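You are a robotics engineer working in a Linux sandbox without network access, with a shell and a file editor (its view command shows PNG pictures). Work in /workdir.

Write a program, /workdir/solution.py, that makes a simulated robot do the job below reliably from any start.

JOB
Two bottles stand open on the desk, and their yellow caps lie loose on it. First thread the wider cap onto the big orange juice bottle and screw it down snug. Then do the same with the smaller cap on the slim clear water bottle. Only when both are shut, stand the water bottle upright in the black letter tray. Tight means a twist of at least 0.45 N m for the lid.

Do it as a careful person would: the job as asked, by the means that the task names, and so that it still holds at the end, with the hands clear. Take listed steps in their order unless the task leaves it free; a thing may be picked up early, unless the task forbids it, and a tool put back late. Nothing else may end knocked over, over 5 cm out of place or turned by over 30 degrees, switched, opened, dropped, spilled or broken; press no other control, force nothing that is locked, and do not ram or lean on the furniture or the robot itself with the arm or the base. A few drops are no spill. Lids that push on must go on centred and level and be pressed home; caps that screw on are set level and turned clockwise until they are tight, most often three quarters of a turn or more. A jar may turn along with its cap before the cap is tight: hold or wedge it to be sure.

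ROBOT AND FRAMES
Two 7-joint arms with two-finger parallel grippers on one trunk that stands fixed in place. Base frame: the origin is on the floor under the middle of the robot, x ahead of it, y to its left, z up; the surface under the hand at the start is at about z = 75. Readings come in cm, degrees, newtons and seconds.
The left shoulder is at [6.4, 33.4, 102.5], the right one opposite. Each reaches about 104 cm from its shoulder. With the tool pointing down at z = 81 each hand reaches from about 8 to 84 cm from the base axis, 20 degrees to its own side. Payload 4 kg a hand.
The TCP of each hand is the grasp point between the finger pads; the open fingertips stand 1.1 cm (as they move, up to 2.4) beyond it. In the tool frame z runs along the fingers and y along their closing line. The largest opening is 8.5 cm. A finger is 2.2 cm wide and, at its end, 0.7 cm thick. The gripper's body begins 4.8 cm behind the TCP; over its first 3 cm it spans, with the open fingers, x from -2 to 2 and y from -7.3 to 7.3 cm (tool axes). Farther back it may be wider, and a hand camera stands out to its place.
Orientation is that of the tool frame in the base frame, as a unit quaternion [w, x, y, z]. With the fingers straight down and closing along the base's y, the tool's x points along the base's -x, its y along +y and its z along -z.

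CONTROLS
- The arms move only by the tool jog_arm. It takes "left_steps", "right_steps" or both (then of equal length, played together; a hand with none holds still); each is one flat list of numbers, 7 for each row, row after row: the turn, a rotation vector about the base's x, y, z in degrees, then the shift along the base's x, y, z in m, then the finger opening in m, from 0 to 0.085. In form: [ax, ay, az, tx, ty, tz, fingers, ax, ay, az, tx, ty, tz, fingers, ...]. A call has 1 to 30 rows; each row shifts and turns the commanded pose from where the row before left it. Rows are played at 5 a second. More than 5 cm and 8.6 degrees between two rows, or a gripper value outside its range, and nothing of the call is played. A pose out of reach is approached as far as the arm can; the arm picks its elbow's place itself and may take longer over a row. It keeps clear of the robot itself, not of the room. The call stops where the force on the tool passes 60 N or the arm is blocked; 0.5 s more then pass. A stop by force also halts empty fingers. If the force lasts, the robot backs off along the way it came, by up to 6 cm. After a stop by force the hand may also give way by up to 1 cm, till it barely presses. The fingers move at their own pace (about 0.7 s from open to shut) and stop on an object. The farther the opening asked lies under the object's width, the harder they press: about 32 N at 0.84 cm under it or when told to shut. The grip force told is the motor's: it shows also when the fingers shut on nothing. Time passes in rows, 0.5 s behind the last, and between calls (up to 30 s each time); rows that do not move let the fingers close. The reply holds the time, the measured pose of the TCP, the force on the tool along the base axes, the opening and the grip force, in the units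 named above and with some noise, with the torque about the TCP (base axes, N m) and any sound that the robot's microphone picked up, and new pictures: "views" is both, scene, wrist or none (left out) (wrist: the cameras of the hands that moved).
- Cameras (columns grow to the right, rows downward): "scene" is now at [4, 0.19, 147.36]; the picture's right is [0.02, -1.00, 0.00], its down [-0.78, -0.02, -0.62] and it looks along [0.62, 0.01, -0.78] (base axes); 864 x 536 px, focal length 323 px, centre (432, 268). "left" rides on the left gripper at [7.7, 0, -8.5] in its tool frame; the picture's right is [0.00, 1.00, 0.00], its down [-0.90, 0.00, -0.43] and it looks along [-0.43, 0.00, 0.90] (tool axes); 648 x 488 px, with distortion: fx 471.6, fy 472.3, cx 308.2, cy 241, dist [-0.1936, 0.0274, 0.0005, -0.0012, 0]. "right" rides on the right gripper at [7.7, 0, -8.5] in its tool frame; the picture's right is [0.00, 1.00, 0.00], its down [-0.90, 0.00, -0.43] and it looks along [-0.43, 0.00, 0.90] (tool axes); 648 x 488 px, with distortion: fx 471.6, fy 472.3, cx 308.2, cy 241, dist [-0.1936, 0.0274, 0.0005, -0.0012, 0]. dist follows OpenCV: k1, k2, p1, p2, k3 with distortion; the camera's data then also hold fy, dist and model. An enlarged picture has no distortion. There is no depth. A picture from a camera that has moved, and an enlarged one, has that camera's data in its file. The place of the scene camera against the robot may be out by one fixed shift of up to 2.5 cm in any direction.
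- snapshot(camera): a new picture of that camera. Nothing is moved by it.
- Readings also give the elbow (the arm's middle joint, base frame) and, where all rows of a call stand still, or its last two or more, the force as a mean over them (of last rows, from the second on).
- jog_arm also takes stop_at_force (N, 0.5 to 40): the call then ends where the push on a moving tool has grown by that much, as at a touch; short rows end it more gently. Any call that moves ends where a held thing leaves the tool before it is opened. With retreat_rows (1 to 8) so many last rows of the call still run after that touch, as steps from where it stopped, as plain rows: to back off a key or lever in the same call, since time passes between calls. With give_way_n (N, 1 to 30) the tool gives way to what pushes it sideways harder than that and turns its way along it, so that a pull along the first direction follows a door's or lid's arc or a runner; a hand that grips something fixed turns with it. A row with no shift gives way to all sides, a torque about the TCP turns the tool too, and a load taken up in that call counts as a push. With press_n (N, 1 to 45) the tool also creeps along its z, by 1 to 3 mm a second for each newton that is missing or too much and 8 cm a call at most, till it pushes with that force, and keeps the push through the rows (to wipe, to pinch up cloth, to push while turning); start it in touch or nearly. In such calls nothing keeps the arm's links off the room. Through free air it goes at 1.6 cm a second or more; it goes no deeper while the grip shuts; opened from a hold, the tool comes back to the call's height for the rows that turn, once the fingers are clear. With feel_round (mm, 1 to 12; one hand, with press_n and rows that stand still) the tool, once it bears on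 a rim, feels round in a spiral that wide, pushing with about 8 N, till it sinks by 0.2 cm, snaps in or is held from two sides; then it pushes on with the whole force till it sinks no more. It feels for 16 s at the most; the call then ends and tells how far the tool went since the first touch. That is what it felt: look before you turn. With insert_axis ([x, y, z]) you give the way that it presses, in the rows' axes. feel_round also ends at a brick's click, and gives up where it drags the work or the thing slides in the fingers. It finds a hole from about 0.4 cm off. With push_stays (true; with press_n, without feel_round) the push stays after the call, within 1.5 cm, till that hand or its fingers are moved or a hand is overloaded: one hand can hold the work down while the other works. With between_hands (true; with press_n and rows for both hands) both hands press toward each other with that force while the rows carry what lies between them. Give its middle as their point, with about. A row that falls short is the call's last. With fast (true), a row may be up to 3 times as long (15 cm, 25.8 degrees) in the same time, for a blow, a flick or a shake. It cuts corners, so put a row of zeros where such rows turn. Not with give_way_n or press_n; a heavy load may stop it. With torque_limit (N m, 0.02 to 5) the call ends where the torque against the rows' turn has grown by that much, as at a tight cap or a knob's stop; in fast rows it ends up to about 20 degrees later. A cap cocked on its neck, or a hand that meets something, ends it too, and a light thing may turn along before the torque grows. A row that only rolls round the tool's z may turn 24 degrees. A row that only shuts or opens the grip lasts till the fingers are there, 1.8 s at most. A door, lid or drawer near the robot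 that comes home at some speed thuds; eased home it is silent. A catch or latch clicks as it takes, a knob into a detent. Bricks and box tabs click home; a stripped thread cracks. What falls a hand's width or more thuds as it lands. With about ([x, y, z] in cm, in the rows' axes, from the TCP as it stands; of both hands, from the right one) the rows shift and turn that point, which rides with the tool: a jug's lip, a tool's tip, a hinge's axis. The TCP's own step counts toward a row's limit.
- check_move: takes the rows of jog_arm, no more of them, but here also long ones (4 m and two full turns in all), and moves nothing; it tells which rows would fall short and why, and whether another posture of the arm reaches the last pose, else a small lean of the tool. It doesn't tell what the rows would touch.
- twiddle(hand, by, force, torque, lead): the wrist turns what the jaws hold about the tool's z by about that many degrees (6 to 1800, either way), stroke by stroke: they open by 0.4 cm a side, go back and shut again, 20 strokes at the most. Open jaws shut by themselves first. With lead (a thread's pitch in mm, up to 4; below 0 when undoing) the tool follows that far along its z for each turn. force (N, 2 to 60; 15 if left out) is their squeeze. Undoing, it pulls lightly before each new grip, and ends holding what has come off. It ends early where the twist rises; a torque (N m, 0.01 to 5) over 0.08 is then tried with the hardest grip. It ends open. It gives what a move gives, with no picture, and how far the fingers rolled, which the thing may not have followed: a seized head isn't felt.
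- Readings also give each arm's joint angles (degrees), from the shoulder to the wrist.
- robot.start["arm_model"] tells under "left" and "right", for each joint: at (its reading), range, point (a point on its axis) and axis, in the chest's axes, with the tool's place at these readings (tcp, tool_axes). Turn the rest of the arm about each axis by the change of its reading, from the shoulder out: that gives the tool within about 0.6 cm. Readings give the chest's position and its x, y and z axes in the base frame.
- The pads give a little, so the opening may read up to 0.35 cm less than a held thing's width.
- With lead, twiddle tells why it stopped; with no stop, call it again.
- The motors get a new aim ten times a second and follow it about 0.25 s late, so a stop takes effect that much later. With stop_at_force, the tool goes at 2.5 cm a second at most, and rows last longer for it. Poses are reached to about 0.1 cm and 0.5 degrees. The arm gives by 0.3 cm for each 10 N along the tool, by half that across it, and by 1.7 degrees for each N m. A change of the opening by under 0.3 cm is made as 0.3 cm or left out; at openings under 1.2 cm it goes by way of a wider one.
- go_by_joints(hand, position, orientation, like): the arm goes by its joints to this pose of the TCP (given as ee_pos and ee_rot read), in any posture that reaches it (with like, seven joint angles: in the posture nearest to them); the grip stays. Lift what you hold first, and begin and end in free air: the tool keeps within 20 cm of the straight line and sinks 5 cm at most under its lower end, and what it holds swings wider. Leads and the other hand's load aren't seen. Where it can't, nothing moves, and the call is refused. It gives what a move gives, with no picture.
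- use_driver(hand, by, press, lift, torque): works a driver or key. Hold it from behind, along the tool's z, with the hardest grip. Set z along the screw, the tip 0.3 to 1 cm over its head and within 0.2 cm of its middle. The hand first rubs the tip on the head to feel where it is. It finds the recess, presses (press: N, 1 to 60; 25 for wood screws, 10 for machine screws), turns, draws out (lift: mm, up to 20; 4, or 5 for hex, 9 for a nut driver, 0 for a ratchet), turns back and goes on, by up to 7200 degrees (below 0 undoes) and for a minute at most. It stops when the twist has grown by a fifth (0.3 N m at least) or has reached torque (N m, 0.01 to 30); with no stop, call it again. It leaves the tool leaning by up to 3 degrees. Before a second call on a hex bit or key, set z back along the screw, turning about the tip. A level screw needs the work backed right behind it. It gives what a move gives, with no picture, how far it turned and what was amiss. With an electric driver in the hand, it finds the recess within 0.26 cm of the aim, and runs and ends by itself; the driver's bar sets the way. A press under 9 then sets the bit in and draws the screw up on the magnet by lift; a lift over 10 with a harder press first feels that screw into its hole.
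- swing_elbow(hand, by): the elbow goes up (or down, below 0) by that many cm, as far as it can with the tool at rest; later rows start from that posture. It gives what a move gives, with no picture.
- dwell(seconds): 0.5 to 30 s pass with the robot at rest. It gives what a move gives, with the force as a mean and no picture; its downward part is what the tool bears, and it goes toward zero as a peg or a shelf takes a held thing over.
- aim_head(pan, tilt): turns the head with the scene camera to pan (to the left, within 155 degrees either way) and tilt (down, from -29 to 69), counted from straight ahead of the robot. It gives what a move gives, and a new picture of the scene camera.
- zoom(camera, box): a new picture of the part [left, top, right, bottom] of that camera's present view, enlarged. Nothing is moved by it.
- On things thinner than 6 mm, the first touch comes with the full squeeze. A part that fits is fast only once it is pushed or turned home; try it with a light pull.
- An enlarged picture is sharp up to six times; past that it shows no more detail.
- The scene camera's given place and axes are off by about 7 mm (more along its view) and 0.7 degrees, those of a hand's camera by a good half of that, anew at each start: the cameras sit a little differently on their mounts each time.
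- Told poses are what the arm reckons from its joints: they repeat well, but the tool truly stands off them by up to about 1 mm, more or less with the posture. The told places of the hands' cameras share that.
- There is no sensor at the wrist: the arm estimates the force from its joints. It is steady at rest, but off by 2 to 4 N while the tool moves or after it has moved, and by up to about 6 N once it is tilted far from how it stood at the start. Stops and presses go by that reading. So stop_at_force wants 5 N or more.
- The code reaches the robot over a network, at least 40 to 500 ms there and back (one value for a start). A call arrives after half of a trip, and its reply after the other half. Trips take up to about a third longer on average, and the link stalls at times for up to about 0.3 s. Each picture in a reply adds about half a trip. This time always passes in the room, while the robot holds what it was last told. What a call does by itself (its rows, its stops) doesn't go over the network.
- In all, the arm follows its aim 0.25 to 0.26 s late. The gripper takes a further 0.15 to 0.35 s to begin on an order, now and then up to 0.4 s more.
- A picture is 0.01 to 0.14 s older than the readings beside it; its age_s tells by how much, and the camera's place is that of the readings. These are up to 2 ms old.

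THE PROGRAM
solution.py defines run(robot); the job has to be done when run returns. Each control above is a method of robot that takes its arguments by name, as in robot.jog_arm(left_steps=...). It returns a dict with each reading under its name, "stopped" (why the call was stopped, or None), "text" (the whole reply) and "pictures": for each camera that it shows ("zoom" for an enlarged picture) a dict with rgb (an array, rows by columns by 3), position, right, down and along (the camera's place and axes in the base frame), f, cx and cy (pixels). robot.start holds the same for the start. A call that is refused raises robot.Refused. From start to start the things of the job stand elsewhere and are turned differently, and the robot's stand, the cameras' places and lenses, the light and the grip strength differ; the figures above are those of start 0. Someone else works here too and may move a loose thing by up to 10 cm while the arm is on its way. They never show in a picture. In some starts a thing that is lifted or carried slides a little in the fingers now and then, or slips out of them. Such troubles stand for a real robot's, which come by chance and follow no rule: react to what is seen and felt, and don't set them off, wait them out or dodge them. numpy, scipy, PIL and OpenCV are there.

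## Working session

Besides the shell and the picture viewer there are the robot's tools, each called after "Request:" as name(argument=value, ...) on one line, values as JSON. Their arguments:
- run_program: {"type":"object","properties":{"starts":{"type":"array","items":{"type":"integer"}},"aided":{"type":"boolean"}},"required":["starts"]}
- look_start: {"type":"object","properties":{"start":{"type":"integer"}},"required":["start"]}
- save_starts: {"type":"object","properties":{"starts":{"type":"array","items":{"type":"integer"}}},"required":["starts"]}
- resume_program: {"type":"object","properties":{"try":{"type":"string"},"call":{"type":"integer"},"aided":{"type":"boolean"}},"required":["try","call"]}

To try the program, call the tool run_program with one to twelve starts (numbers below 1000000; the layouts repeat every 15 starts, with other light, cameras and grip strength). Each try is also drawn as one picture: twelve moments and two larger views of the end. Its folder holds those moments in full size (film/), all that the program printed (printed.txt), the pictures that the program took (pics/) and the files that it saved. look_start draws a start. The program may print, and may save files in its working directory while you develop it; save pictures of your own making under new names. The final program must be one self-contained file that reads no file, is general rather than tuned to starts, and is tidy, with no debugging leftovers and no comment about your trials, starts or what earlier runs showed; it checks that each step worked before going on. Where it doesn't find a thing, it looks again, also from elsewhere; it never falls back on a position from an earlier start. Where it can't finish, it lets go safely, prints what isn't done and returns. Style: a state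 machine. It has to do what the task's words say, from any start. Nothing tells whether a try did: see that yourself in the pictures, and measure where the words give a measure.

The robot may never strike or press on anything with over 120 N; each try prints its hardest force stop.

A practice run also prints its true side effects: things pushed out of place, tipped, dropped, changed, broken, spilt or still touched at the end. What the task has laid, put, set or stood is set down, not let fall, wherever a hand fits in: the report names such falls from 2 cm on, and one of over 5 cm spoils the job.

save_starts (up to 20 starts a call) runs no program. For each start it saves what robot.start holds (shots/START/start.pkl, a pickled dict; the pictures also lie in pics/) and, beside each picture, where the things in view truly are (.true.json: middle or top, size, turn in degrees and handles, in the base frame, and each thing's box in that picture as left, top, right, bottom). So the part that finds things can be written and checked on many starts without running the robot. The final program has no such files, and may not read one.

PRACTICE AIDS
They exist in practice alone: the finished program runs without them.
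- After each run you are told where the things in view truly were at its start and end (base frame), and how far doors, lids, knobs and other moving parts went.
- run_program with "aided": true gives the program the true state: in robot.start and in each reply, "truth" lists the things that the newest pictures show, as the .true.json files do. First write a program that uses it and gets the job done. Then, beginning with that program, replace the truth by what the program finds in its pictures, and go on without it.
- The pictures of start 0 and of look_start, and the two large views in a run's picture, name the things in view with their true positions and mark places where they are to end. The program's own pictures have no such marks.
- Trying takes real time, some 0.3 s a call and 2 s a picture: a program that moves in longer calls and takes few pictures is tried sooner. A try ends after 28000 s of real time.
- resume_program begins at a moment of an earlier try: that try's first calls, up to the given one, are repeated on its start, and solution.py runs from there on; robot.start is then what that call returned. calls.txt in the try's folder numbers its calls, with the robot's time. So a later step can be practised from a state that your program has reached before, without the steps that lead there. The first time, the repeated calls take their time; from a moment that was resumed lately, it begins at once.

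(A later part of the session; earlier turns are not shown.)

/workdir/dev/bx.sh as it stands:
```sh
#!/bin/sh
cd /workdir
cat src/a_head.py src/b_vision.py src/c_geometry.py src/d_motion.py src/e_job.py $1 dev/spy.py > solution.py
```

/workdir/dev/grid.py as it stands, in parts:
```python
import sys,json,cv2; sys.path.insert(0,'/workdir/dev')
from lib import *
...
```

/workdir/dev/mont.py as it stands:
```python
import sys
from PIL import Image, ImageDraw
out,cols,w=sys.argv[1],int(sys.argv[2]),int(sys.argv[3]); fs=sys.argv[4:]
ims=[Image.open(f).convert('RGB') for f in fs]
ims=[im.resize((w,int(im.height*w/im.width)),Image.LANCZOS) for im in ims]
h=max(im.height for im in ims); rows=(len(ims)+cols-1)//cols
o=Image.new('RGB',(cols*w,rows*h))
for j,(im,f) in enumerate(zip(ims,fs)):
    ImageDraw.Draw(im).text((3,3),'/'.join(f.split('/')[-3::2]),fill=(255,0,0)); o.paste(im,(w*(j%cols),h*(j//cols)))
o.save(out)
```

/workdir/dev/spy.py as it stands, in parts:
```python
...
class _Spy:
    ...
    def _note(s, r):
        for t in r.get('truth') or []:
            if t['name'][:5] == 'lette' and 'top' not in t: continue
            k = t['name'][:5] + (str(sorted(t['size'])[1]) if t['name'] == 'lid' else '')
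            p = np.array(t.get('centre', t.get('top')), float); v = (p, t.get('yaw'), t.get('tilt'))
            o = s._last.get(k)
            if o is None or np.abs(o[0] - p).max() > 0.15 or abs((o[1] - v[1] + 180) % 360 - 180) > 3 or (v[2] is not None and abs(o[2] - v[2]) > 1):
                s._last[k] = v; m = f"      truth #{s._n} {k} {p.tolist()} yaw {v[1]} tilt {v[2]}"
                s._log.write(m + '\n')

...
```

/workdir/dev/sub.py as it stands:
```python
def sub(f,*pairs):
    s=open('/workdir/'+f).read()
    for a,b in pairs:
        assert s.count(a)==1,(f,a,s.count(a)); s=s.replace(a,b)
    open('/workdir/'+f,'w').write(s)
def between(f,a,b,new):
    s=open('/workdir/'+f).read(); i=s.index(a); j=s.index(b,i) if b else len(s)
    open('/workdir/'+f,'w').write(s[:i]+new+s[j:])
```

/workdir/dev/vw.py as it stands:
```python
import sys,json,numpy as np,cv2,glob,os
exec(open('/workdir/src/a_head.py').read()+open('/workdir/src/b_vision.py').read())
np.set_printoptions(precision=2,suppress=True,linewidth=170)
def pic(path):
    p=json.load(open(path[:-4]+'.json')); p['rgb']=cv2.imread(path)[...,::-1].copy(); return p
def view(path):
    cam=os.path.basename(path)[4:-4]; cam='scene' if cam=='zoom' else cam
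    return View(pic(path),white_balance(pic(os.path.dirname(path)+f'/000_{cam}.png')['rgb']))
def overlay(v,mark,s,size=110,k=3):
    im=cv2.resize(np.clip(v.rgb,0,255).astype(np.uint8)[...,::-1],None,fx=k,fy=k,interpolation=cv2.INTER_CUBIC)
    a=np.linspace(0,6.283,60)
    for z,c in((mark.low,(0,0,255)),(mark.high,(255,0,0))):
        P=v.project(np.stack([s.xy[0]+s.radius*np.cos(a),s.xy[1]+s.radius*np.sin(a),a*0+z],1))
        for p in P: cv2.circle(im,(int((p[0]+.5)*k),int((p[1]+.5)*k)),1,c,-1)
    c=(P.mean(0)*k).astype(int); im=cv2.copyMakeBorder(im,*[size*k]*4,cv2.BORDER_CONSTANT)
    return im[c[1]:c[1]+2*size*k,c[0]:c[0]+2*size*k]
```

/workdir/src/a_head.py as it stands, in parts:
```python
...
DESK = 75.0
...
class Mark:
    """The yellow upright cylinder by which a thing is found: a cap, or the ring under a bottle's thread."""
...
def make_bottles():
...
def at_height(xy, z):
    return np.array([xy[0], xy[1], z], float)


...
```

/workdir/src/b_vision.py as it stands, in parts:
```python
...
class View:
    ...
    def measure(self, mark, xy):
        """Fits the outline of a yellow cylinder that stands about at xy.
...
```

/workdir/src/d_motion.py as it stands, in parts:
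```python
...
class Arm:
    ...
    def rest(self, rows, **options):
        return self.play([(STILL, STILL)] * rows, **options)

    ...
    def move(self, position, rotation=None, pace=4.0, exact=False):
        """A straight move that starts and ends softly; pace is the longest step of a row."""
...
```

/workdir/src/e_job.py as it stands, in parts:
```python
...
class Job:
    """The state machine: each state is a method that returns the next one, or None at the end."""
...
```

```bash
cd /workdir && for r in 011 013 014 015; do echo "== $r"; cut -c1-170 runs/${r}_start0/printed.txt | sed "s/\['stops so far.*//" | grep -v '^\[[0-9.]*\]  ' | tail -32; done; grep -E "twists|turned" runs/016_start0/printed.txt
```

```text
== 011
9 Tz 0.78 L -0.19 4.92  []
12 Tz 0.67 L -0.19 4.92 [('orang', [66.1, -32.9, 85.4], 50.0, 0), ('water', [48.2, 10.4, 85.6], 63.0, 0), ('lid', [66.1, -32.9, 95.4], 180.0, 0)] []
15 Tz 0.73 L -0.07 4.85  []
18 Tz 0.53 L 0.11 4.71  []
21 Tz 0.39 L 0.07 4.6  []
24 Tz 0.34 L -0.04 4.48 [('orang', [66.1, -32.9, 85.4], 38.0, 0), ('water', [48.2, 10.4, 85.6], 63.0, 0), ('lid', [66.1, -32.9, 95.4], 167.0, 0)] []
27 Tz 0.43 L -0.12 4.35  []
30 Tz 0.59 L -0.19 4.28  []
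33 Tz 0.65 L -0.2 4.24  []
36 Tz 0.59 L -0.25 4.16 [('orang', [66.1, -32.8, 85.4], 27.0, 0), ('water', [48.2, 10.4, 85.6], 63.0, 0), ('lid', [66.1, -32.8, 95.4], 156.0, 0)] []
open 0.14 0.53
[-11.11  28.77   6.34 103.09 -72.17  96.01 -45.13]
('water', [48.2, 10.4, 85.7], 63.0, 0)
["right joints allow a turn about the tool's z of: [340.0, -40.0]", "stopped in row 11 (right hand): the force on the tool changed by as much as was asked; the commanded 
0 [48.15, 10.46, 98.11] [0.5, -1.3, 7.6] 0.1 0.6 []
1 [48.23, 10.45, 98.02] [-0.2, -0.5, 7.5] 0.09 0.41 []
2 [48.28, 10.42, 97.96] [2.5, -1.4, 8.4] 0.04 0.51 []
3 [48.26, 10.36, 97.89] [1.1, -1.2, 8.1] 0.02 0.07 []
4 [48.23, 10.37, 97.87] [0.2, -2.1, 0.7] -0.02 0.45 ['stopped in row 5 (right hand): the torque grew by the amount asked; the commanded pose is now the measured one']
3 Tz 0.45 L -0.03 3.88  []
6 Tz 0.36 L 0.01 3.84  []
9 Tz 0.41 L 0.03 3.8  []
12 Tz 0.27 L -0.06 3.72 [('orang', [66.1, -32.7, 85.4], 28.0, 0), ('water', [48.2, 10.5, 85.7], 52.0, 0), ('lid', [48.2, 10.5, 96.0], 176.0, 0)] []
15 Tz 0.2 L 0.01 3.69  []
18 Tz 0.38 L -0.05 3.65  []
21 Tz 0.44 L -0.18 3.65  []
24 Tz 0.27 L -0.1 3.65 [('orang', [66.1, -32.7, 85.4], 28.0, 0), ('water', [48.2, 10.5, 85.7], 47.0, 0), ('lid', [48.1, 10.5, 96.0], 165.0, 0)] []
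27 Tz 0.59 L -0.13 3.59  []
30 Tz 0.57 L -0.03 3.59  []
33 Tz 0.58 L -0.12 3.55  []
36 Tz 0.73 L -0.28 3.51 [('orang', [66.1, -32.7, 85.4], 28.0, 0), ('water', [48.1, 10.5, 85.7], 37.0, 0), ('lid', [48.1, 10.5, 96.0], 153.0, 0)] []
open 0.05 0.23
== 013
["left joints allow a turn about the tool's z of: [310.0, -160.0]", 'stops so far: 1']
([48.2, 10.4], 63.0, 0, 334.0)
235 Tz 0.03 L 0.38 4.08 21.2 6.6 
238 Tz -0.01 L 0.53 4.08 20.6 6.9 ([48.2, 10.4], 63.0, 0, 212.0)
241 Tz 0.03 L 0.34 4.08 21.0 7.1 
244 Tz -0.01 L 0.56 4.05 20.5 5.3 ([48.2, 10.4], 63.0, 0, 218.0)
247 Tz 0.02 L 0.51 4.08 21.0 4.8 
250 Tz 0.10 L 0.24 4.08 20.5 5.7 ([48.2, 10.4], 63.0, 0, 224.0)
253 Tz 0.02 L 0.35 4.05 20.9 4.5 
256 Tz 0.12 L 0.35 4.05 20.7 6.1 ([48.2, 10.4], 63.0, 0, 229.0)
259 Tz 0.22 L 0.20 4.05 20.4 6.6 
262 Tz 0.20 L 0.13 4.05 20.6 5.4 ([48.2, 10.4], 62.0, 0, 233.0)
265 Tz 0.27 L 0.14 4.05 20.6 3.1 
268 Tz 0.43 L 0.04 4.05 20.4 6.4 ([48.2, 10.4], 62.0, 0, 238.0)
271 Tz 0.46 L -0.01 4.05 21.0 6.2 
274 Tz 0.47 L 0.06 4.05 21.4 6.2 ([48.2, 10.4], 62.0, 0, 244.0)
277 Tz 0.49 L 0.12 4.05 21.9 5.0 
280 Tz 0.57 L 0.09 4.05 21.8 4.7 ([48.0, 10.4], 57.0, 0, 244.0)
283 Tz 0.72 L 0.07 4.01 22.9 7.2 
286 Tz 0.54 L 0.14 3.95 22.7 5.9 ([47.9, 10.5], 51.0, 0, 243.0)
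289 Tz 0.40 L 0.01 3.91 22.8 6.1 
292 Tz 0.68 L -0.18 3.91 22.9 5.7 ([47.9, 10.6], 47.0, 0, 244.0)
295 Tz 0.68 L -0.16 3.91 22.8 4.2 
298 Tz 0.66 L -0.15 3.91 22.9 3.7 ([48.0, 10.6], 43.0, 0, 244.0)
301 Tz 0.61 L 0.03 3.91 21.1 4.8 
304 Tz 0.61 L 0.01 3.91 21.4 5.3 ([48.0, 10.6], 40.0, 0, 244.0)
== 014
start [66.11, -32.95, 91.0] [0.488, 0.48, 0.625, -0.375] 6.73 [-2.2, 0.3, 1.2] [0.51, -0.01, 0.3] [38.1, 10.5, 117.68] None
0 [66.11, -32.95, 91.01] [0.488, 0.48, 0.625, -0.375] 6.73 [-2.2, 0.4, 2.9] [0.49, 0.1, 0.28] [38.1, 10.5, 117.68] None
1 [66.11, -32.95, 91.01] [0.488, 0.481, 0.625, -0.375] 6.73 [-2.6, 0.6, 4.1] [0.54, -0.04, 0.33] [38.1, 10.5, 117.68] None
2 [66.11, -32.95, 91.01] [0.489, 0.481, 0.624, -0.376] 6.73 [-2.5, 0.9, 4.7] [0.42, -0.03, 0.32] [38.1, 10.5, 117.68] None
3 [66.11, -32.95, 91.01] [0.489, 0.481, 0.624, -0.376] 6.73 [-2.9, 1.2, 5.6] [0.54, 0.01, 0.3] [38.2, 10.49, 117.71] None
4 [66.11, -32.95, 91.01] [0.489, 0.481, 0.623, -0.376] 6.73 [-3.2, 1.7, 6.4] [0.49, 0.03, 0.29] [38.2, 10.49, 117.71] None
5 [66.11, -32.95, 91.01] [0.489, 0.481, 0.623, -0.376] 6.73 [-3.5, 1.9, 7.2] [0.51, 0.05, 0.32] [38.21, 10.49, 117.59] None
6 [66.11, -32.95, 91.01] [0.489, 0.48, 0.623, -0.377] 6.73 [-3.7, 2.2, 8.0] [0.52, 0.07, 0.31] [38.21, 10.49, 117.59] None
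7 [66.12, -32.96, 91.01] [0.49, 0.48, 0.622, -0.377] 6.73 [-3.7, 2.3, 8.7] [0.5, 0.09, 0.31] [38.21, 10.49, 117.59] None
up [66.11, -32.96, 91.02] [0.489, 0.48, 0.624, -0.375] 6.73 [-2.7, 1.0, 3.4] [0.45, -0.04, 0.29] [38.09, 10.5, 117.68] None
press [66.16, -33.01, 91.02] [0.493, 0.478, 0.62, -0.38] 6.73 [-4.8, 4.8, 17.0] [0.57, 0.24, 0.35] [38.3, 10.49, 117.28] None
press [66.17, -33.03, 91.02] [0.494, 0.478, 0.619, -0.38] 6.69 [-4.7, 4.0, 18.2] [0.56, 0.3, 0.25] [38.4, 10.5, 117.19] None
press [66.21, -33.06, 91.03] [0.493, 0.477, 0.619, -0.381] 6.69 [-4.5, 3.5, 18.1] [0.59, 0.39, 0.22] [38.4, 10.5, 117.19] None
[{'name': 'orange juice bottle', 'centre': [66.2, -33.1, 85.4], 'size': [8.2, 8.2, 20.8], 'yaw': 60.0, 'tilt': 1, 'foot_top_z': [75.0, 95.9]}, {'name': 'water bottle', 'c
== 015
      truth #0 orang [66.1, -33.0, 85.4] yaw 60.0 tilt 0
      truth #0 water [48.2, 10.4, 85.6] yaw 63.0 tilt 0
      truth #0 lette [45.2, 36.9, 75.4] yaw 176.0 tilt None
      truth #0 lid4.1 [42.0, -34.0, 75.7] yaw 90.0 tilt 0
      truth #0 lid3.2 [40.0, -10.0, 75.6] yaw 90.0 tilt 0
[0 s] survey []
[22 s] choose [('juice bottle', [65.53, -33.2]), ('water bottle', [47.9, 10.02]), ('wide cap', [41.77, -34.09]), ('small cap', [39.74, -10.25])]
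[22 s] steady [('juice bottle', [65.53, -33.2]), ('water bottle', [47.9, 10.02]), ('wide cap', [41.77, -34.09]), ('small cap', [39.74, -10.25])]
      truth #23 furni [90.7, -65.6, 75.6] yaw 70.0 tilt 11
steady: no clear way for the arm
[39 s] recover [('juice bottle', [65.98, -33.39]), ('water bottle', [47.9, 10.02]), ('wide cap', [41.77, -34.09]), ('small cap', [39.74, -10.25])]
[49 s] survey [('juice bottle', [65.98, -33.39]), ('water bottle', [47.9, 10.02]), ('wide cap', [41.77, -34.09]), ('small cap', [39.74, -10.25])]
[70 s] choose [('juice bottle', [65.5, -33.26]), ('water bottle', [47.86, 10.0]), ('wide cap', [41.76, -34.09]), ('small cap', [39.75, -10.19])]
[70 s] steady [('juice bottle', [65.5, -33.26]), ('water bottle', [47.86, 10.0]), ('wide cap', [41.76, -34.09]), ('small cap', [39.75, -10.19])]
steady: no clear way for the arm
[87 s] recover [('juice bottle', [65.95, -33.42]), ('water bottle', [47.86, 10.0]), ('wide cap', [41.76, -34.09]), ('small cap', [39.75, -10.19])]
[96 s] survey [('juice bottle', [65.95, -33.42]), ('water bottle', [47.86, 10.0]), ('wide cap', [41.76, -34.09]), ('small cap', [39.75, -10.19])]
[117 s] choose [('juice bottle', [65.5, -33.23]), ('water bottle', [47.86, 10.02]), ('wide cap', [41.73, -34.11]), ('small cap', [39.73, -10.23])]
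[117 s] steady [('juice bottle', [65.5, -33.23]), ('water bottle', [47.86, 10.02]), ('wide cap', [41.73, -34.11]), ('small cap', [39.73, -10.23])]
steady: no clear way for the arm
[134 s] recover [('juice bottle', [65.98, -33.41]), ('water bottle', [47.86, 10.02]), ('wide cap', [41.73, -34.11]), ('small cap', [39.73, -10.23])]
[144 s] survey [('juice bottle', [65.98, -33.41]), ('water bottle', [47.86, 10.02]), ('wide cap', [41.73, -34.11]), ('small cap', [39.73, -10.23])]
[164 s] choose [('juice bottle', [65.54, -33.25]), ('water bottle', [47.87, 9.94]), ('wide cap', [41.74, -34.12]), ('small cap', [39.69, -10.22])]
[164 s] steady [('juice bottle', [65.54, -33.25]), ('water bottle', [47.87, 9.94]), ('wide cap', [41.74, -34.12]), ('small cap', [39.69, -10.22])]
steady: no clear way for the arm
turned 252 z -0.4 stopped in row 5 (right hand): the torque grew by the amount asked; the commande
twists [0.48 0.22 0.69 0.71 0.56 0.82] holder gap 6.48 [ 1.   1.1 19.9]
turned 254 z -0.16 stopped in row 5 (right hand): the torque grew by the amount asked; the commande
twists [0.08 0.12 0.32 0.53 0.34 0.42 0.26 0.43 0.28 0.6  0.64 0.64 0.32 0.52] holder gap 3.8 [-2.2 -1.1 18.4]
```

```bash
cd /workdir && grep -n ">>>" runs/017_start7/log.txt | cut -c1-160; n=$(grep -n "fetch_cap" runs/017_start7/log.txt | sed -n 2p | cut -d: -f1); sed -n "$((n-12)),$((n+40))p" runs/017_start7/log.txt | grep -v snapshot | sed -E 's/jog_arm //' | cut -c1-300
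```

```text
5:>>> [0 s] survey
24:>>> [30 s] choose [49.47  1.71] [60.66  4.51] [ 36.83 -28.76] [34.8  -4.92]
25:>>> [30 s] steady [49.47  1.71] [60.66  4.51] [ 36.83 -28.76] [34.8  -4.92]
45:>>> holder [49.58  1.59 91.09] 6.39
46:>>> [84 s] fetch_cap [49.59  1.5 ] [60.66  4.51] [ 36.83 -28.76] [34.8  -4.92]
61:>>> [116 s] seat_cap [49.59  1.5 ] [60.66  4.51] [ 37.1  -28.98] [34.8  -4.92]
70:>>> touch -0.05 [49.6   1.53 91.1 ]
71:>>> [130 s] screw_down [49.59  1.5 ] [60.66  4.51] [34.8  -4.92]
76:>>> turned 256 z -0.32 stopped in row 6 (right hand): the torque grew by the amount asked; the commande
77:>>> [139 s] tighten [49.59  1.5 ] [60.66  4.51] [34.8  -4.92]
82:>>> twists [0.47 0.84 0.88] holder gap 6.36 [-4.8  2.  12.4]
83:>>> [143 s] let_go [49.59  1.5 ] [60.66  4.51] [34.8  -4.92]
87:>>> let_go: the right hand falls short of [ 49.6   1.5 103.4]
88:>>> [151 s] recover [49.59  1.5 ] [60.66  4.51] [34.8  -4.92]
92:>>> recover: the right hand falls short of [ 49.5   1.7 111. ]
93:>>> [155 s] recover [49.59  1.5 ] [60.66  4.51] [34.8  -4.92]
101:>>> [172 s] survey [49.59  1.5 ] [60.66  4.51] [34.8  -4.92]
116:>>> [198 s] choose [49.32  1.29] [60.49  4.26] [34.95 -5.23]
117:>>> [198 s] bring_near [49.32  1.29] [60.49  4.26] [34.95 -5.23]
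139:>>> [238 s] choose [49.32  1.29] [ 60. -12.] [34.95 -5.23]
140:>>> [238 s] steady [49.32  1.29] [ 60. -12.] [34.95 -5.23]
161:>>> holder [ 59.45 -12.4   92.73] 3.96
162:>>> [285 s] fetch_cap [49.32  1.29] [ 59.46 -12.46] [34.95 -5.23]
178:>>> [317 s] seat_cap [49.32  1.29] [ 59.46 -12.46] [35.1  -5.01]
189:>>> touch 0.36 [ 59.49 -12.45  92.75]
192:>>> felt -0.3 [ 0.02963774 -0.07591874]
193:>>> seat_cap: the small cap doesn't sit on the neck
194:>>> [337 s] recover [49.32  1.29] [ 59.46 -12.46] [35.1  -5.01]
204:>>> [361 s] survey [49.32  1.29] [ 59.46 -12.46] [35.1  -5.01]
235:>>> survey: the water bottle isn't on the desk
#112 {} t=267.2 left n=12 p=[61.7, -5.83, 98.19] g=8.48/0.0 F=[-6.0, -0.7, -0.7] Tz=1.14 q=[-3, 70, -32, 53, -48, 79, -67] (r [59.33, -12.6, 103.51] 8.52 Fz=-0.4 Tz=0.1)
#114 {} t=270.2 left n=7 p=[59.47, -12.48, 95.2] g=8.48/0.1 F=[-5.8, 0.5, -2.1] Tz=1.05 q=[2, 71, -33, 56, -50, 71, -64] (r [59.33, -12.6, 103.51] 8.52 Fz=-0.3 Tz=0.09)
#116 {} t=272.8 left n=4 p=[59.42, -12.38, 92.7] g=8.48/0.0 F=[-4.8, -0.2, -1.9] Tz=0.97 q=[2, 74, -33, 56, -50, 71, -62] (r [59.33, -12.6, 103.51] 8.52 Fz=-0.3 Tz=0.1)
#117 {} t=274.9 left n=3 p=[59.42, -12.38, 92.72] g=4.61/0.1 F=[-4.9, -0.1, -1.9] Tz=0.97 q=[2, 74, -33, 56, -50, 71, -62] (r [59.33, -12.6, 103.51] 8.52 Fz=-0.3 Tz=0.09)
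#118 {} t=277.1 left n=3 p=[59.44, -12.38, 92.72] g=3.96/44.1 F=[-4.8, -0.1, -2.1] Tz=1.01 q=[2, 74, -33, 56, -50, 71, -62] (r [59.33, -12.6, 103.51] 8.52 Fz=-0.4 Tz=0.1)
#119 {'press_n': 17.9, 'insert_axis': [0, 0, -1], 'push_stays': True} t=280.4 left n=12 p=[59.45, -12.38, 92.73] g=3.96/44.2 F=[-7.9, 3.8, 17.7] Tz=0.98 q=[2, 74, -33, 55, -50, 71, -61] (r [59.29, -12.58, 103.54] 8.52 Fz=-0.4 Tz=0.1)
#121 {} t=285.0 right n=12 p=[59.25, -12.63, 103.53] g=8.52/0.0 F=[0.7, 0.4, -1.2] Tz=0.08 q=[44, 43, 55, 57, -34, 94, -69] (l [59.45, -12.4, 92.73] 3.96 Fz=17.3 Tz=1.01)
>>> holder [ 59.45 -12.4   92.73] 3.96
>>> [285 s] fetch_cap [49.32  1.29] [ 59.46 -12.46] [34.95 -5.23]
#123 {} t=287.9 right n=3 p=[59.3, -12.59, 103.57] g=5.41/0.1 F=[1.2, 0.5, -0.2] Tz=0.06 q=[44, 43, 55, 57, -34, 94, -69] (l [59.46, -12.4, 92.73] 3.96 Fz=17.2 Tz=1.0)
#124 {} t=291.2 right n=12 p=[34.92, -5.31, 103.46] g=5.41/0.1 F=[0.5, 0.0, -0.9] Tz=0.15 q=[90, 21, 65, 94, -20, 78, -91] (l [59.46, -12.4, 92.73] 3.96 Fz=17.1 Tz=0.93)
#126 {} t=295.8 right n=12 p=[34.94, -5.23, 103.46] g=5.41/0.0 F=[0.6, -0.1, -1.4] Tz=0.14 q=[-2, 29, -72, 91, 28, 80, 39] (l [59.46, -12.41, 92.73] 3.96 Fz=17.3 Tz=0.97)
#128 {} t=298.2 right n=4 p=[34.9, -5.28, 103.49] g=5.41/0.1 F=[0.8, -0.7, -0.5] Tz=0.09 q=[9, 20, -48, 92, 15, 76, 21] (l [59.47, -12.41, 92.73] 3.96 Fz=17.1 Tz=0.97)
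#129 {} t=299.8 right n=3 p=[35.12, -5.05, 103.48] g=5.41/0.1 F=[0.7, -0.1, -1.6] Tz=0.13 q=[10, 20, -48, 91, 15, 76, 21] (l [59.47, -12.41, 92.73] 3.96 Fz=17.0 Tz=0.95)
#130 {} t=302.7 right n=10 p=[35.12, -4.98, 83.44] g=5.41/0.0 F=[0.3, 1.0, 0.8] Tz=0.22 q=[19, 35, -36, 111, 30, 43, 8] (l [59.47, -12.41, 92.73] 3.96 Fz=17.0 Tz=0.89)
#132 {} t=305.2 right n=4 p=[35.14, -4.96, 80.55] g=5.41/0.0 F=[0.4, -0.6, -1.7] Tz=0.12 q=[21, 38, -33, 112, 32, 39, 6] (l [59.47, -12.41, 92.73] 3.96 Fz=16.9 Tz=0.96)
#133 {} t=306.8 right n=3 p=[35.07, -4.97, 80.44] g=5.41/0.1 F=[0.2, 0.4, 0.5] Tz=0.14 q=[21, 38, -33, 112, 32, 39, 6] (l [59.47, -12.41, 92.73] 3.96 Fz=17.1 Tz=1.01)
#134 {'stop_at_force': 9.0} t=310.5 right n=14 p=[35.1, -5.04, 77.49] g=5.41/0.1 F=[1.1, -1.4, 0.0] Tz=0.04 q=[23, 42, -30, 114, 36, 34, 3] (l [59.47, -12.42, 92.73] 3.96 Fz=17.0 Tz=0.89)
#135 {} t=313.0 right n=3 p=[35.03, -5.0, 77.47] g=3.16/42.5 F=[1.8, -1.9, 2.5] Tz=0.04 q=[23, 42, -30, 114, 36, 34, 3] (l [59.47, -12.42, 92.73] 3.96 Fz=17.1 Tz=1.0)
#136 {} t=317.1 right n=16 p=[35.14, -4.96, 103.48] g=3.16/43.0 F=[1.7, -0.4, -1.0] Tz=0.13 q=[10, 20, -46, 91, 15, 76, 22] (l [59.47, -12.43, 92.73] 3.96 Fz=17.4 Tz=0.98)
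      truth #136 lid3.2 [35.1, -4.9, 101.7] yaw 90.0 tilt 0
>>> [317 s] seat_cap [49.32  1.29] [ 59.46 -12.46] [35.1  -5.01]
#137 {} t=321.1 right n=15 p=[59.45, -12.47, 103.47] g=3.13/41.8 F=[0.6, -0.7, 0.4] Tz=0.15 q=[5, 43, -39, 53, 25, 91, 45] (l [59.49, -12.44, 92.75] 3.96 Fz=16.9 Tz=1.06)
      truth #137 lid3.2 [59.4, -12.4, 101.9] yaw 82.0 tilt 0
#138 {} t=323.8 right n=7 p=[59.43, -12.57, 103.46] g=3.13/41.4 F=[0.4, -2.3, -1.2] Tz=0.1 q=[-1, 48, -59, 53, 40, 96, 122] (l [59.49, -12.44, 92.75] 3.96 Fz=17.1 Tz=1.04)
      truth #138 lid3.2 [59.4, -12.5, 101.9] yaw 168.0 tilt 0
#139 {} t=326.0 right n=6 p=[59.44, -12.4, 100.18] g=3.13/41.4 F=[0.5, -0.2, -1.1] Tz=0.24 q=[-2, 49, -58, 58, 40, 91, 121] (l [59.49, -12.45, 92.75] 3.96 Fz=17.0 Tz=1.03)
      truth #139 lid3.2 [59.4, -12.3, 98.7] yaw 167.0 tilt 0
#140 {} t=327.5 right n=3 p=[59.46, -12.48, 100.11] g=3.13/41.5 F=[1.6, -0.3, -1.0] Tz=0.2 q=[-2, 49, -58, 59, 40, 90, 121] (l [59.49, -12.45, 92.75] 3.96 Fz=16.9 Tz=1.0)
#141 {'stop_at_force': 7.0} t=330.5 right n=13 p=[59.43, -12.44, 98.5] g=3.13/41.3 F=[0.0, -0.9, -1.6] Tz=0.1 q=[-3, 50, -58, 61, 40, 88, 120] (l [59.49, -12.45, 92.75] 3.96 Fz=16.7 Tz=0.94) || stopped in row 10 (right hand): the force on the tool changed by as much as was asked; the commanded pose 
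      truth #141 lid3.2 [59.4, -12.4, 97.0] yaw 167.0 tilt 1
#142 {'press_n': 8} t=332.6 right n=6 p=[59.5, -12.46, 98.48] g=3.13/41.9 F=[-0.7, -0.9, 7.1] Tz=0.17 q=[-2, 50, -58, 61, 41, 87, 120] (l [59.49, -12.45, 92.75] 3.93 Fz=16.4 Tz=1.11)
>>> touch 0.36 [ 59.49 -12.45  92.75]
#143 {'press_n': 10, 'feel_round': 5} t=336.8 right n=10 p=[59.49, -12.54, 97.82] g=3.13/42.2 F=[2.5, -0.6, -0.7] Tz=0.27 q=[-2, 50, -58, 61, 40, 87, 120] (l [59.56, -12.45, 92.77] 3.93 Fz=19.6 Tz=0.75) || the right tool went since the first touch: [0.02, -0.1, -0.66] | stopped in row 10 (right hand
      truth #143 lid3.2 [59.5, -12.5, 96.3] yaw 167.0 tilt 0
>>> felt -0.3 [ 0.02963774 -0.07591874]
>>> seat_cap: the small cap doesn't sit on the neck
>>> [337 s] recover [49.32  1.29] [ 59.46 -12.46] [35.1  -5.01]
#144 {} t=339.1 right n=3 p=[59.51, -12.55, 97.8] g=8.52/0.1 F=[1.6, 1.8, -1.4] Tz=0.25 q=[-3, 50, -58, 61, 40, 87, 120] (l [59.56, -12.45, 92.77] 3.93 Fz=18.4 Tz=0.58)
#145 {} t=341.0 right n=5 p=[59.41, -12.57, 103.47] g=8.52/0.1 F=[1.2, 0.0, -1.1] Tz=0.07 q=[0, 48, -57, 53, 39, 96, 123] (l [59.56, -12.46, 92.77] 3.93 Fz=18.5 Tz=0.62)
#146 {} t=343.3 right n=5 p=[58.78, -12.38, 111.0] g=8.52/0.1 F=[-1.3, -0.8, -1.5] Tz=0.11 q=[5, 46, -56, 38, 38, 108, 127] (l [59.56, -12.46, 92.77] 3.93 Fz=18.4 Tz=0.59)
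#147 go_by_joints [-110.0, 18.0, -88.0, 81.0, 18.0, 98.0, 159.0] t=349.2 right n=0 p=[29.92, -58.0, 116.0] g=8.52/0.0 F=[-0.2, -0.5, -1.0] Tz=0.14 q=[-106, 20, -85, 80, 20, 98, 159] (l [59.56, -12.46, 92.77] 3.93 Fz=18.0 Tz=0.79)
#148 {'press_n': 1.0, 'insert_axis': [0, 0, -1]} t=352.6 left n=12 p=[59.47, -12.45, 92.8] g=3.93/43.8 F=[-4.4, -1.0, 1.3] Tz=0.97 q=[2, 74, -33, 55, -50, 71, -61] (r [29.97, -58.02, 115.98] 8.52 Fz=-0.8 Tz=0.14)
#149 {} t=354.9 left n=3 p=[59.44, -12.45, 92.74] g=8.52/0.1 F=[-4.6, -0.1, -0.6] Tz=0.76 q=[2, 74, -33, 55, -50, 71, -62] (r [29.97, -58.02, 115.98] 8.52 Fz=-0.9 Tz=0.14)
#150 {} t=356.4 left n=3 p=[59.46, -12.46, 95.17] g=8.52/0.1 F=[-4.2, 1.1, -2.2] Tz=0.88 q=[2, 71, -33, 56, -50, 71, -64] (r [29.97, -58.02, 115.98] 8.52 Fz=-0.7 Tz=0.16)
#151 {} t=358.5 left n=5 p=[61.71, -5.79, 98.18] g=8.52/0.0 F=[-4.6, 0.3, -1.6] Tz=0.89 q=[-3, 70, -32, 52, -48, 79, -67] (r [29.97, -58.01, 115.98] 8.52 Fz=-0.8 Tz=0.14)
```

```bash
cd /workdir && cat > dev/x_slide.py <<'E'

def run(robot):
    job = Job(robot)
    hand, holder = job.right, job.left
    hand.opening = holder.opening = 0.0
    def note(tag):
        r = robot.snapshot(camera='right')
        for t in r['truth']:
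            if t['name'] == 'lid' and sorted(t['size'])[1] < 3.5:
                print(tag, 'rel', ((np.array(t['centre']) - hand.position) @ hand.rotation).round(2), 'yaw', round((t['yaw'] - hand.yaw) % 360), 'tilt', t['tilt'], 'gap', hand.gap)
    note('grasp')
    home = hand.position
    try:
        hand.move(at_height(home, 103.5), pace=3.0); note('up')
        for k in range(8):
            hand.move(np.array([59.46, -12.46, 103.5]), pace=3.0); note('over')
            hand.move(at_height(home, 103.5), pace=3.0); note('back')
    except Trouble as t:
        print(t)
        hand.rest(10); note('after')
E
python3 - <<'E'
import sys; sys.path.insert(0,'/workdir/dev')
from sub import *
sub('dev/spy.py',("abs((o[1] - v[1] + 180) % 360 - 180) > 3 or","(v[1] is not None and abs((o[1] - v[1] + 180) % 360 - 180) > 3) or"))
E
dev/bx.sh dev/x_slide.py
```

```text
(no output)
```

Request:
resume_program(try="017_start7", call=135, aided=true)

```text
start 7: the program ran to its end; ended at 393 s after 38 calls; force stops 0; side effects: water is still touched; water/cap is still touched; picture: runs/020_start7/film.png
truly, at the start (base frame, cm): orange juice bottle middle [49.5, 1.5, 85.4], turned -151.0 degrees; water bottle middle [60.6, 4.3, 85.6], turned -81.0 degrees; letter tray top [56.3, 35.5, 75.4], turned 157.0 degrees; lid middle [35.0, -5.0, 75.6], turned 90.0 degrees
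truly, at the end (base frame, cm): orange juice bottle middle [49.5, 1.5, 85.4], turned -151.0 degrees; water bottle middle [59.4, -12.6, 85.7], turned -81.0 degrees; letter tray top [56.3, 35.5, 75.4], turned 157.0 degrees; lid middle [35.1, -4.9, 102.3], turned 81.0 degrees; lid middle [49.5, 1.5, 95.4], turned -176.0 degrees
grasp rel [ 0.08 -0.09  1.75] yaw 190 tilt 0 gap 3.16
up rel [ 0.07 -0.07  1.76] yaw 190 tilt 0 gap 3.16
over rel [ 0.11 -0.03  1.4 ] yaw 182 tilt 0 gap 3.13
back rel [ 0.07 -0.05  1.48] yaw 182 tilt 0 gap 3.13
over rel [ 0.04 -0.    1.5 ] yaw 182 tilt 0 gap 3.13
back rel [0.02 0.02 1.45] yaw 182 tilt 0 gap 3.13
over rel [ 0.12 -0.05  1.51] yaw 182 tilt 0 gap 3.13
back rel [ 0.05 -0.04  1.46] yaw 182 tilt 0 gap 3.13
over rel [ 0.06 -0.11  1.44] yaw 182 tilt 0 gap 3.13
back rel [ 0.08 -0.05  1.53] yaw 182 tilt 0 gap 3.13
over rel [ 0.09 -0.05  1.15] yaw 181 tilt 0 gap 3.13
back rel [ 0.03 -0.09  1.23] yaw 181 tilt 0 gap 3.13
over rel [ 0.07 -0.08  1.16] yaw 181 tilt 0 gap 3.13
back rel [-0.02 -0.04  1.22] yaw 181 tilt 0 gap 3.13
over rel [ 0.06 -0.06  1.17] yaw 181 tilt 0 gap 3.13
back rel [ 0.05 -0.06  1.21] yaw 181 tilt 0 gap 3.13
over rel [ 0.09 -0.04  1.23] yaw 181 tilt 0 gap 3.13
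back rel [ 0.06 -0.02  1.22] yaw 181 tilt 0 gap 3.13
```

```bash
cd /workdir && ls runs/020_start7/pics/*right.png | tail -19 | tr '\n' ' '; python3 dev/mont.py /tmp/m.png 3 520 $(ls runs/020_start7/pics/*right.png | tail -18 | sed -n '1p;2p;3p;4p;11p;12p')
```

```text
runs/020_start7/pics/170_right.png runs/020_start7/pics/171_right.png runs/020_start7/pics/173_right.png runs/020_start7/pics/175_right.png runs/020_start7/pics/177_right.png runs/020_start7/pics/180_right.png runs/020_start7/pics/182_right.png runs/020_start7/pics/184_right.png runs/020_start7/pics/186_right.png runs/020_start7/pics/189_right.png runs/020_start7/pics/191_right.png runs/020_start7/pics/193_right.png runs/020_start7/pics/195_right.png runs/020_start7/pics/197_right.png runs/020_start7/pics/200_right.png runs/020_start7/pics/202_right.png runs/020_start7/pics/204_right.png runs/020_start7/pics/206_right.png runs/020_start7/pics/209_right.png 
```

View /tmp/m.png

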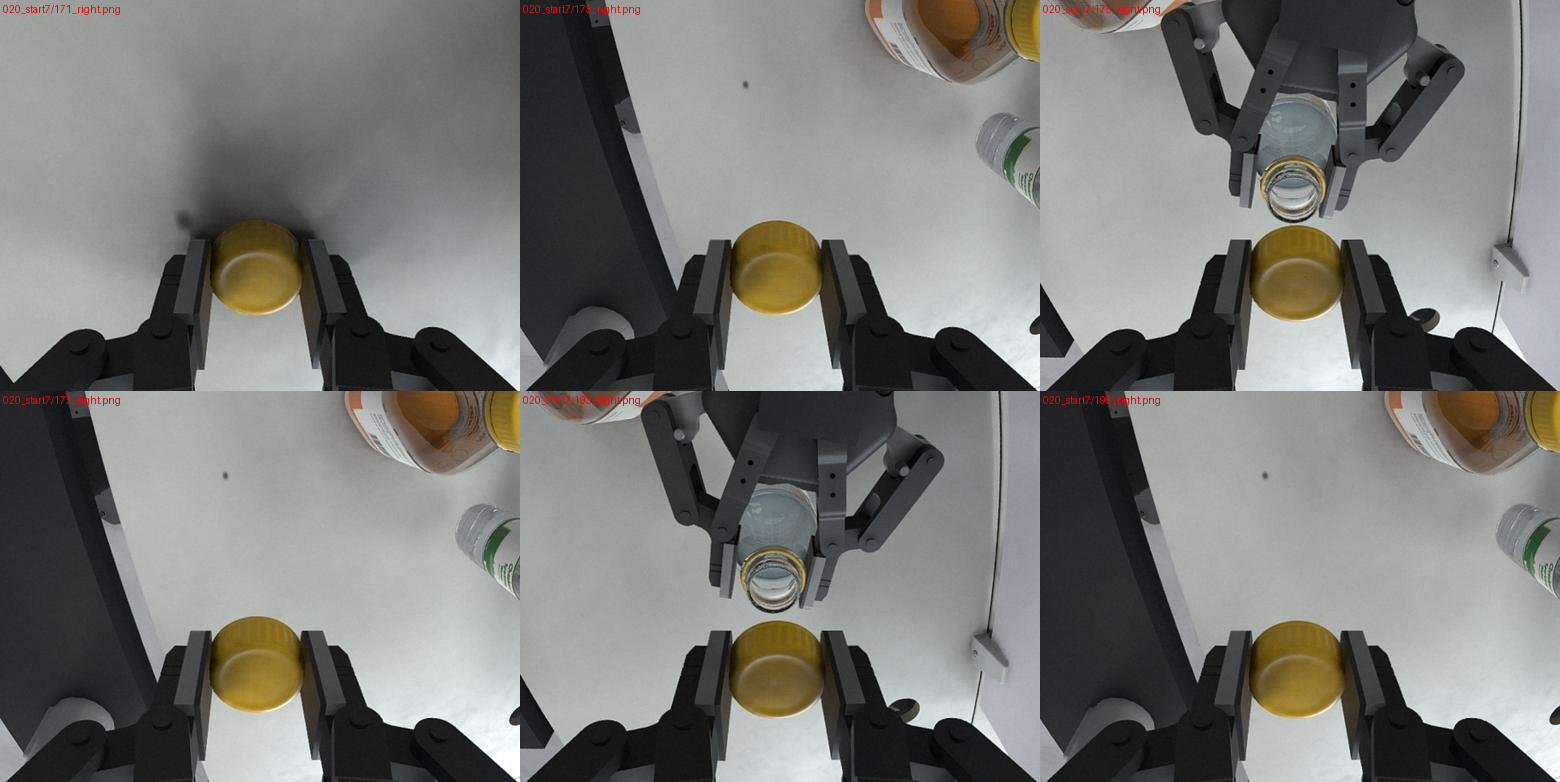

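```bash
cd /workdir && cat > dev/t.py <<'E'
exec(open('dev/vw.py').read())
fs=sorted(glob.glob('runs/020_start7/pics/*right.png'))[-18:]
import re
L=[l for l in open('runs/020_start7/log.txt') if 'right n=' in l]
J,W=make_bottles(); cap=W.cap
ref=None; ims=[]
for f in fs:
    v=view(f)
    # tool from camera
    Rc=np.array([[0,1,0],[-0.9,0,-0.43],[-0.43,0,0.9]]); Rc/=np.linalg.norm(Rc,axis=1)[:,None]
    R=v.axes.T@Rc; tcp=v.origin-R@np.array([7.7,0,-8.5])
    low=tcp[2]-2.47; m=Mark(cap.mark.radius,low,low+cap.mark.high-DESK)
    s=v.measure(m,tcp[:2])
    seen=at_height(s.xy,(m.low+m.high)/2)
    if ref is None: r0=s.radius
    p=(v.origin+(seen-v.origin)*r0/s.radius-tcp)@R
    if ref is None: ref=p
    print(f[-13:],round(s.radius,3),round(s.support,2),(seen-tcp)@R,p-ref)
    ims.append(overlay(v,m,s,80,2))
cv2.imwrite('/tmp/m.png',np.hstack([ims[i] for i in (0,1,2,10)]))
E
python3 dev/t.py
```

```text
Traceback (most recent call last):
  File "/workdir/dev/t.py", line 8, in <module>
    v=view(f)
  File "<string>", line 8, in view
  File "<string>", line 5, in pic
FileNotFoundError: [Errno 2] No such file or directory: 'runs/020_start7/pics/000_right.json'
```

View /tmp/m.png

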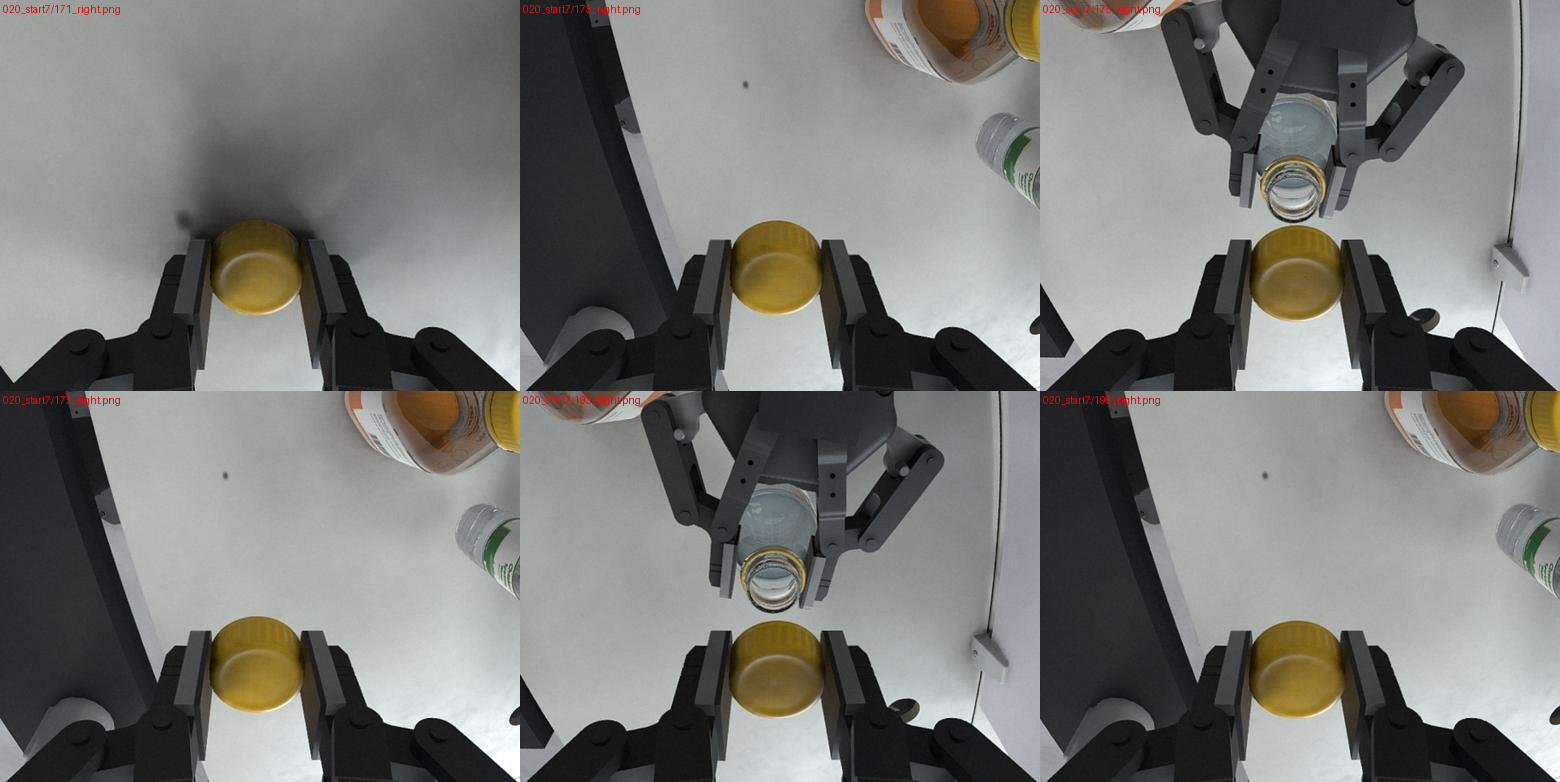

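```bash
cd /workdir && python3 - <<'E'
import sys; sys.path.insert(0,'dev')
from sub import *
sub('dev/vw.py',("pic(os.path.dirname(path)+f'/000_{cam}.png')","pic(sorted(glob.glob(os.path.dirname(path)+f'/*_{cam}.png'))[0])"))
E
python3 dev/t.py
```

```text
171_right.png 1.469 0.82 [-0.02  0.24  1.84] [0. 0. 0.]
173_right.png 1.486 1.0 [-0.03  0.27  1.84] [ 0.08  0.03 -0.12]
175_right.png 1.533 1.0 [-0.26  0.28  1.84] [ 0.09  0.03 -0.43]
177_right.png 1.552 0.94 [-0.27  0.3   1.84] [ 0.17  0.04 -0.55]
180_right.png 1.533 0.97 [-0.26  0.28  1.84] [ 0.1   0.02 -0.44]
182_right.png 1.55 0.94 [-0.28  0.3   1.84] [ 0.16  0.04 -0.55]
184_right.png 1.534 1.0 [-0.26  0.28  1.84] [ 0.1   0.03 -0.44]
186_right.png 1.549 0.97 [-0.27  0.29  1.84] [ 0.16  0.03 -0.54]
189_right.png 1.535 0.94 [-0.26  0.28  1.84] [ 0.1   0.03 -0.45]
191_right.png 1.548 0.99 [-0.27  0.29  1.84] [ 0.16  0.03 -0.53]
193_right.png 1.585 0.93 [-0.49  0.29  1.84] [ 0.13  0.03 -0.76]
195_right.png 1.602 0.96 [-0.5   0.3   1.84] [ 0.2   0.04 -0.86]
197_right.png 1.585 0.99 [-0.49  0.29  1.84] [ 0.13  0.03 -0.76]
200_right.png 1.605 0.94 [-0.51  0.31  1.84] [ 0.21  0.04 -0.88]
202_right.png 1.59 0.93 [-0.49  0.3   1.84] [ 0.15  0.03 -0.79]
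204_right.png 1.601 0.93 [-0.51  0.31  1.84] [ 0.19  0.04 -0.86]
206_right.png 1.589 0.97 [-0.49  0.3   1.84] [ 0.15  0.03 -0.78]
209_right.png 1.6 0.94 [-0.5   0.3   1.84] [ 0.19  0.04 -0.85]
```

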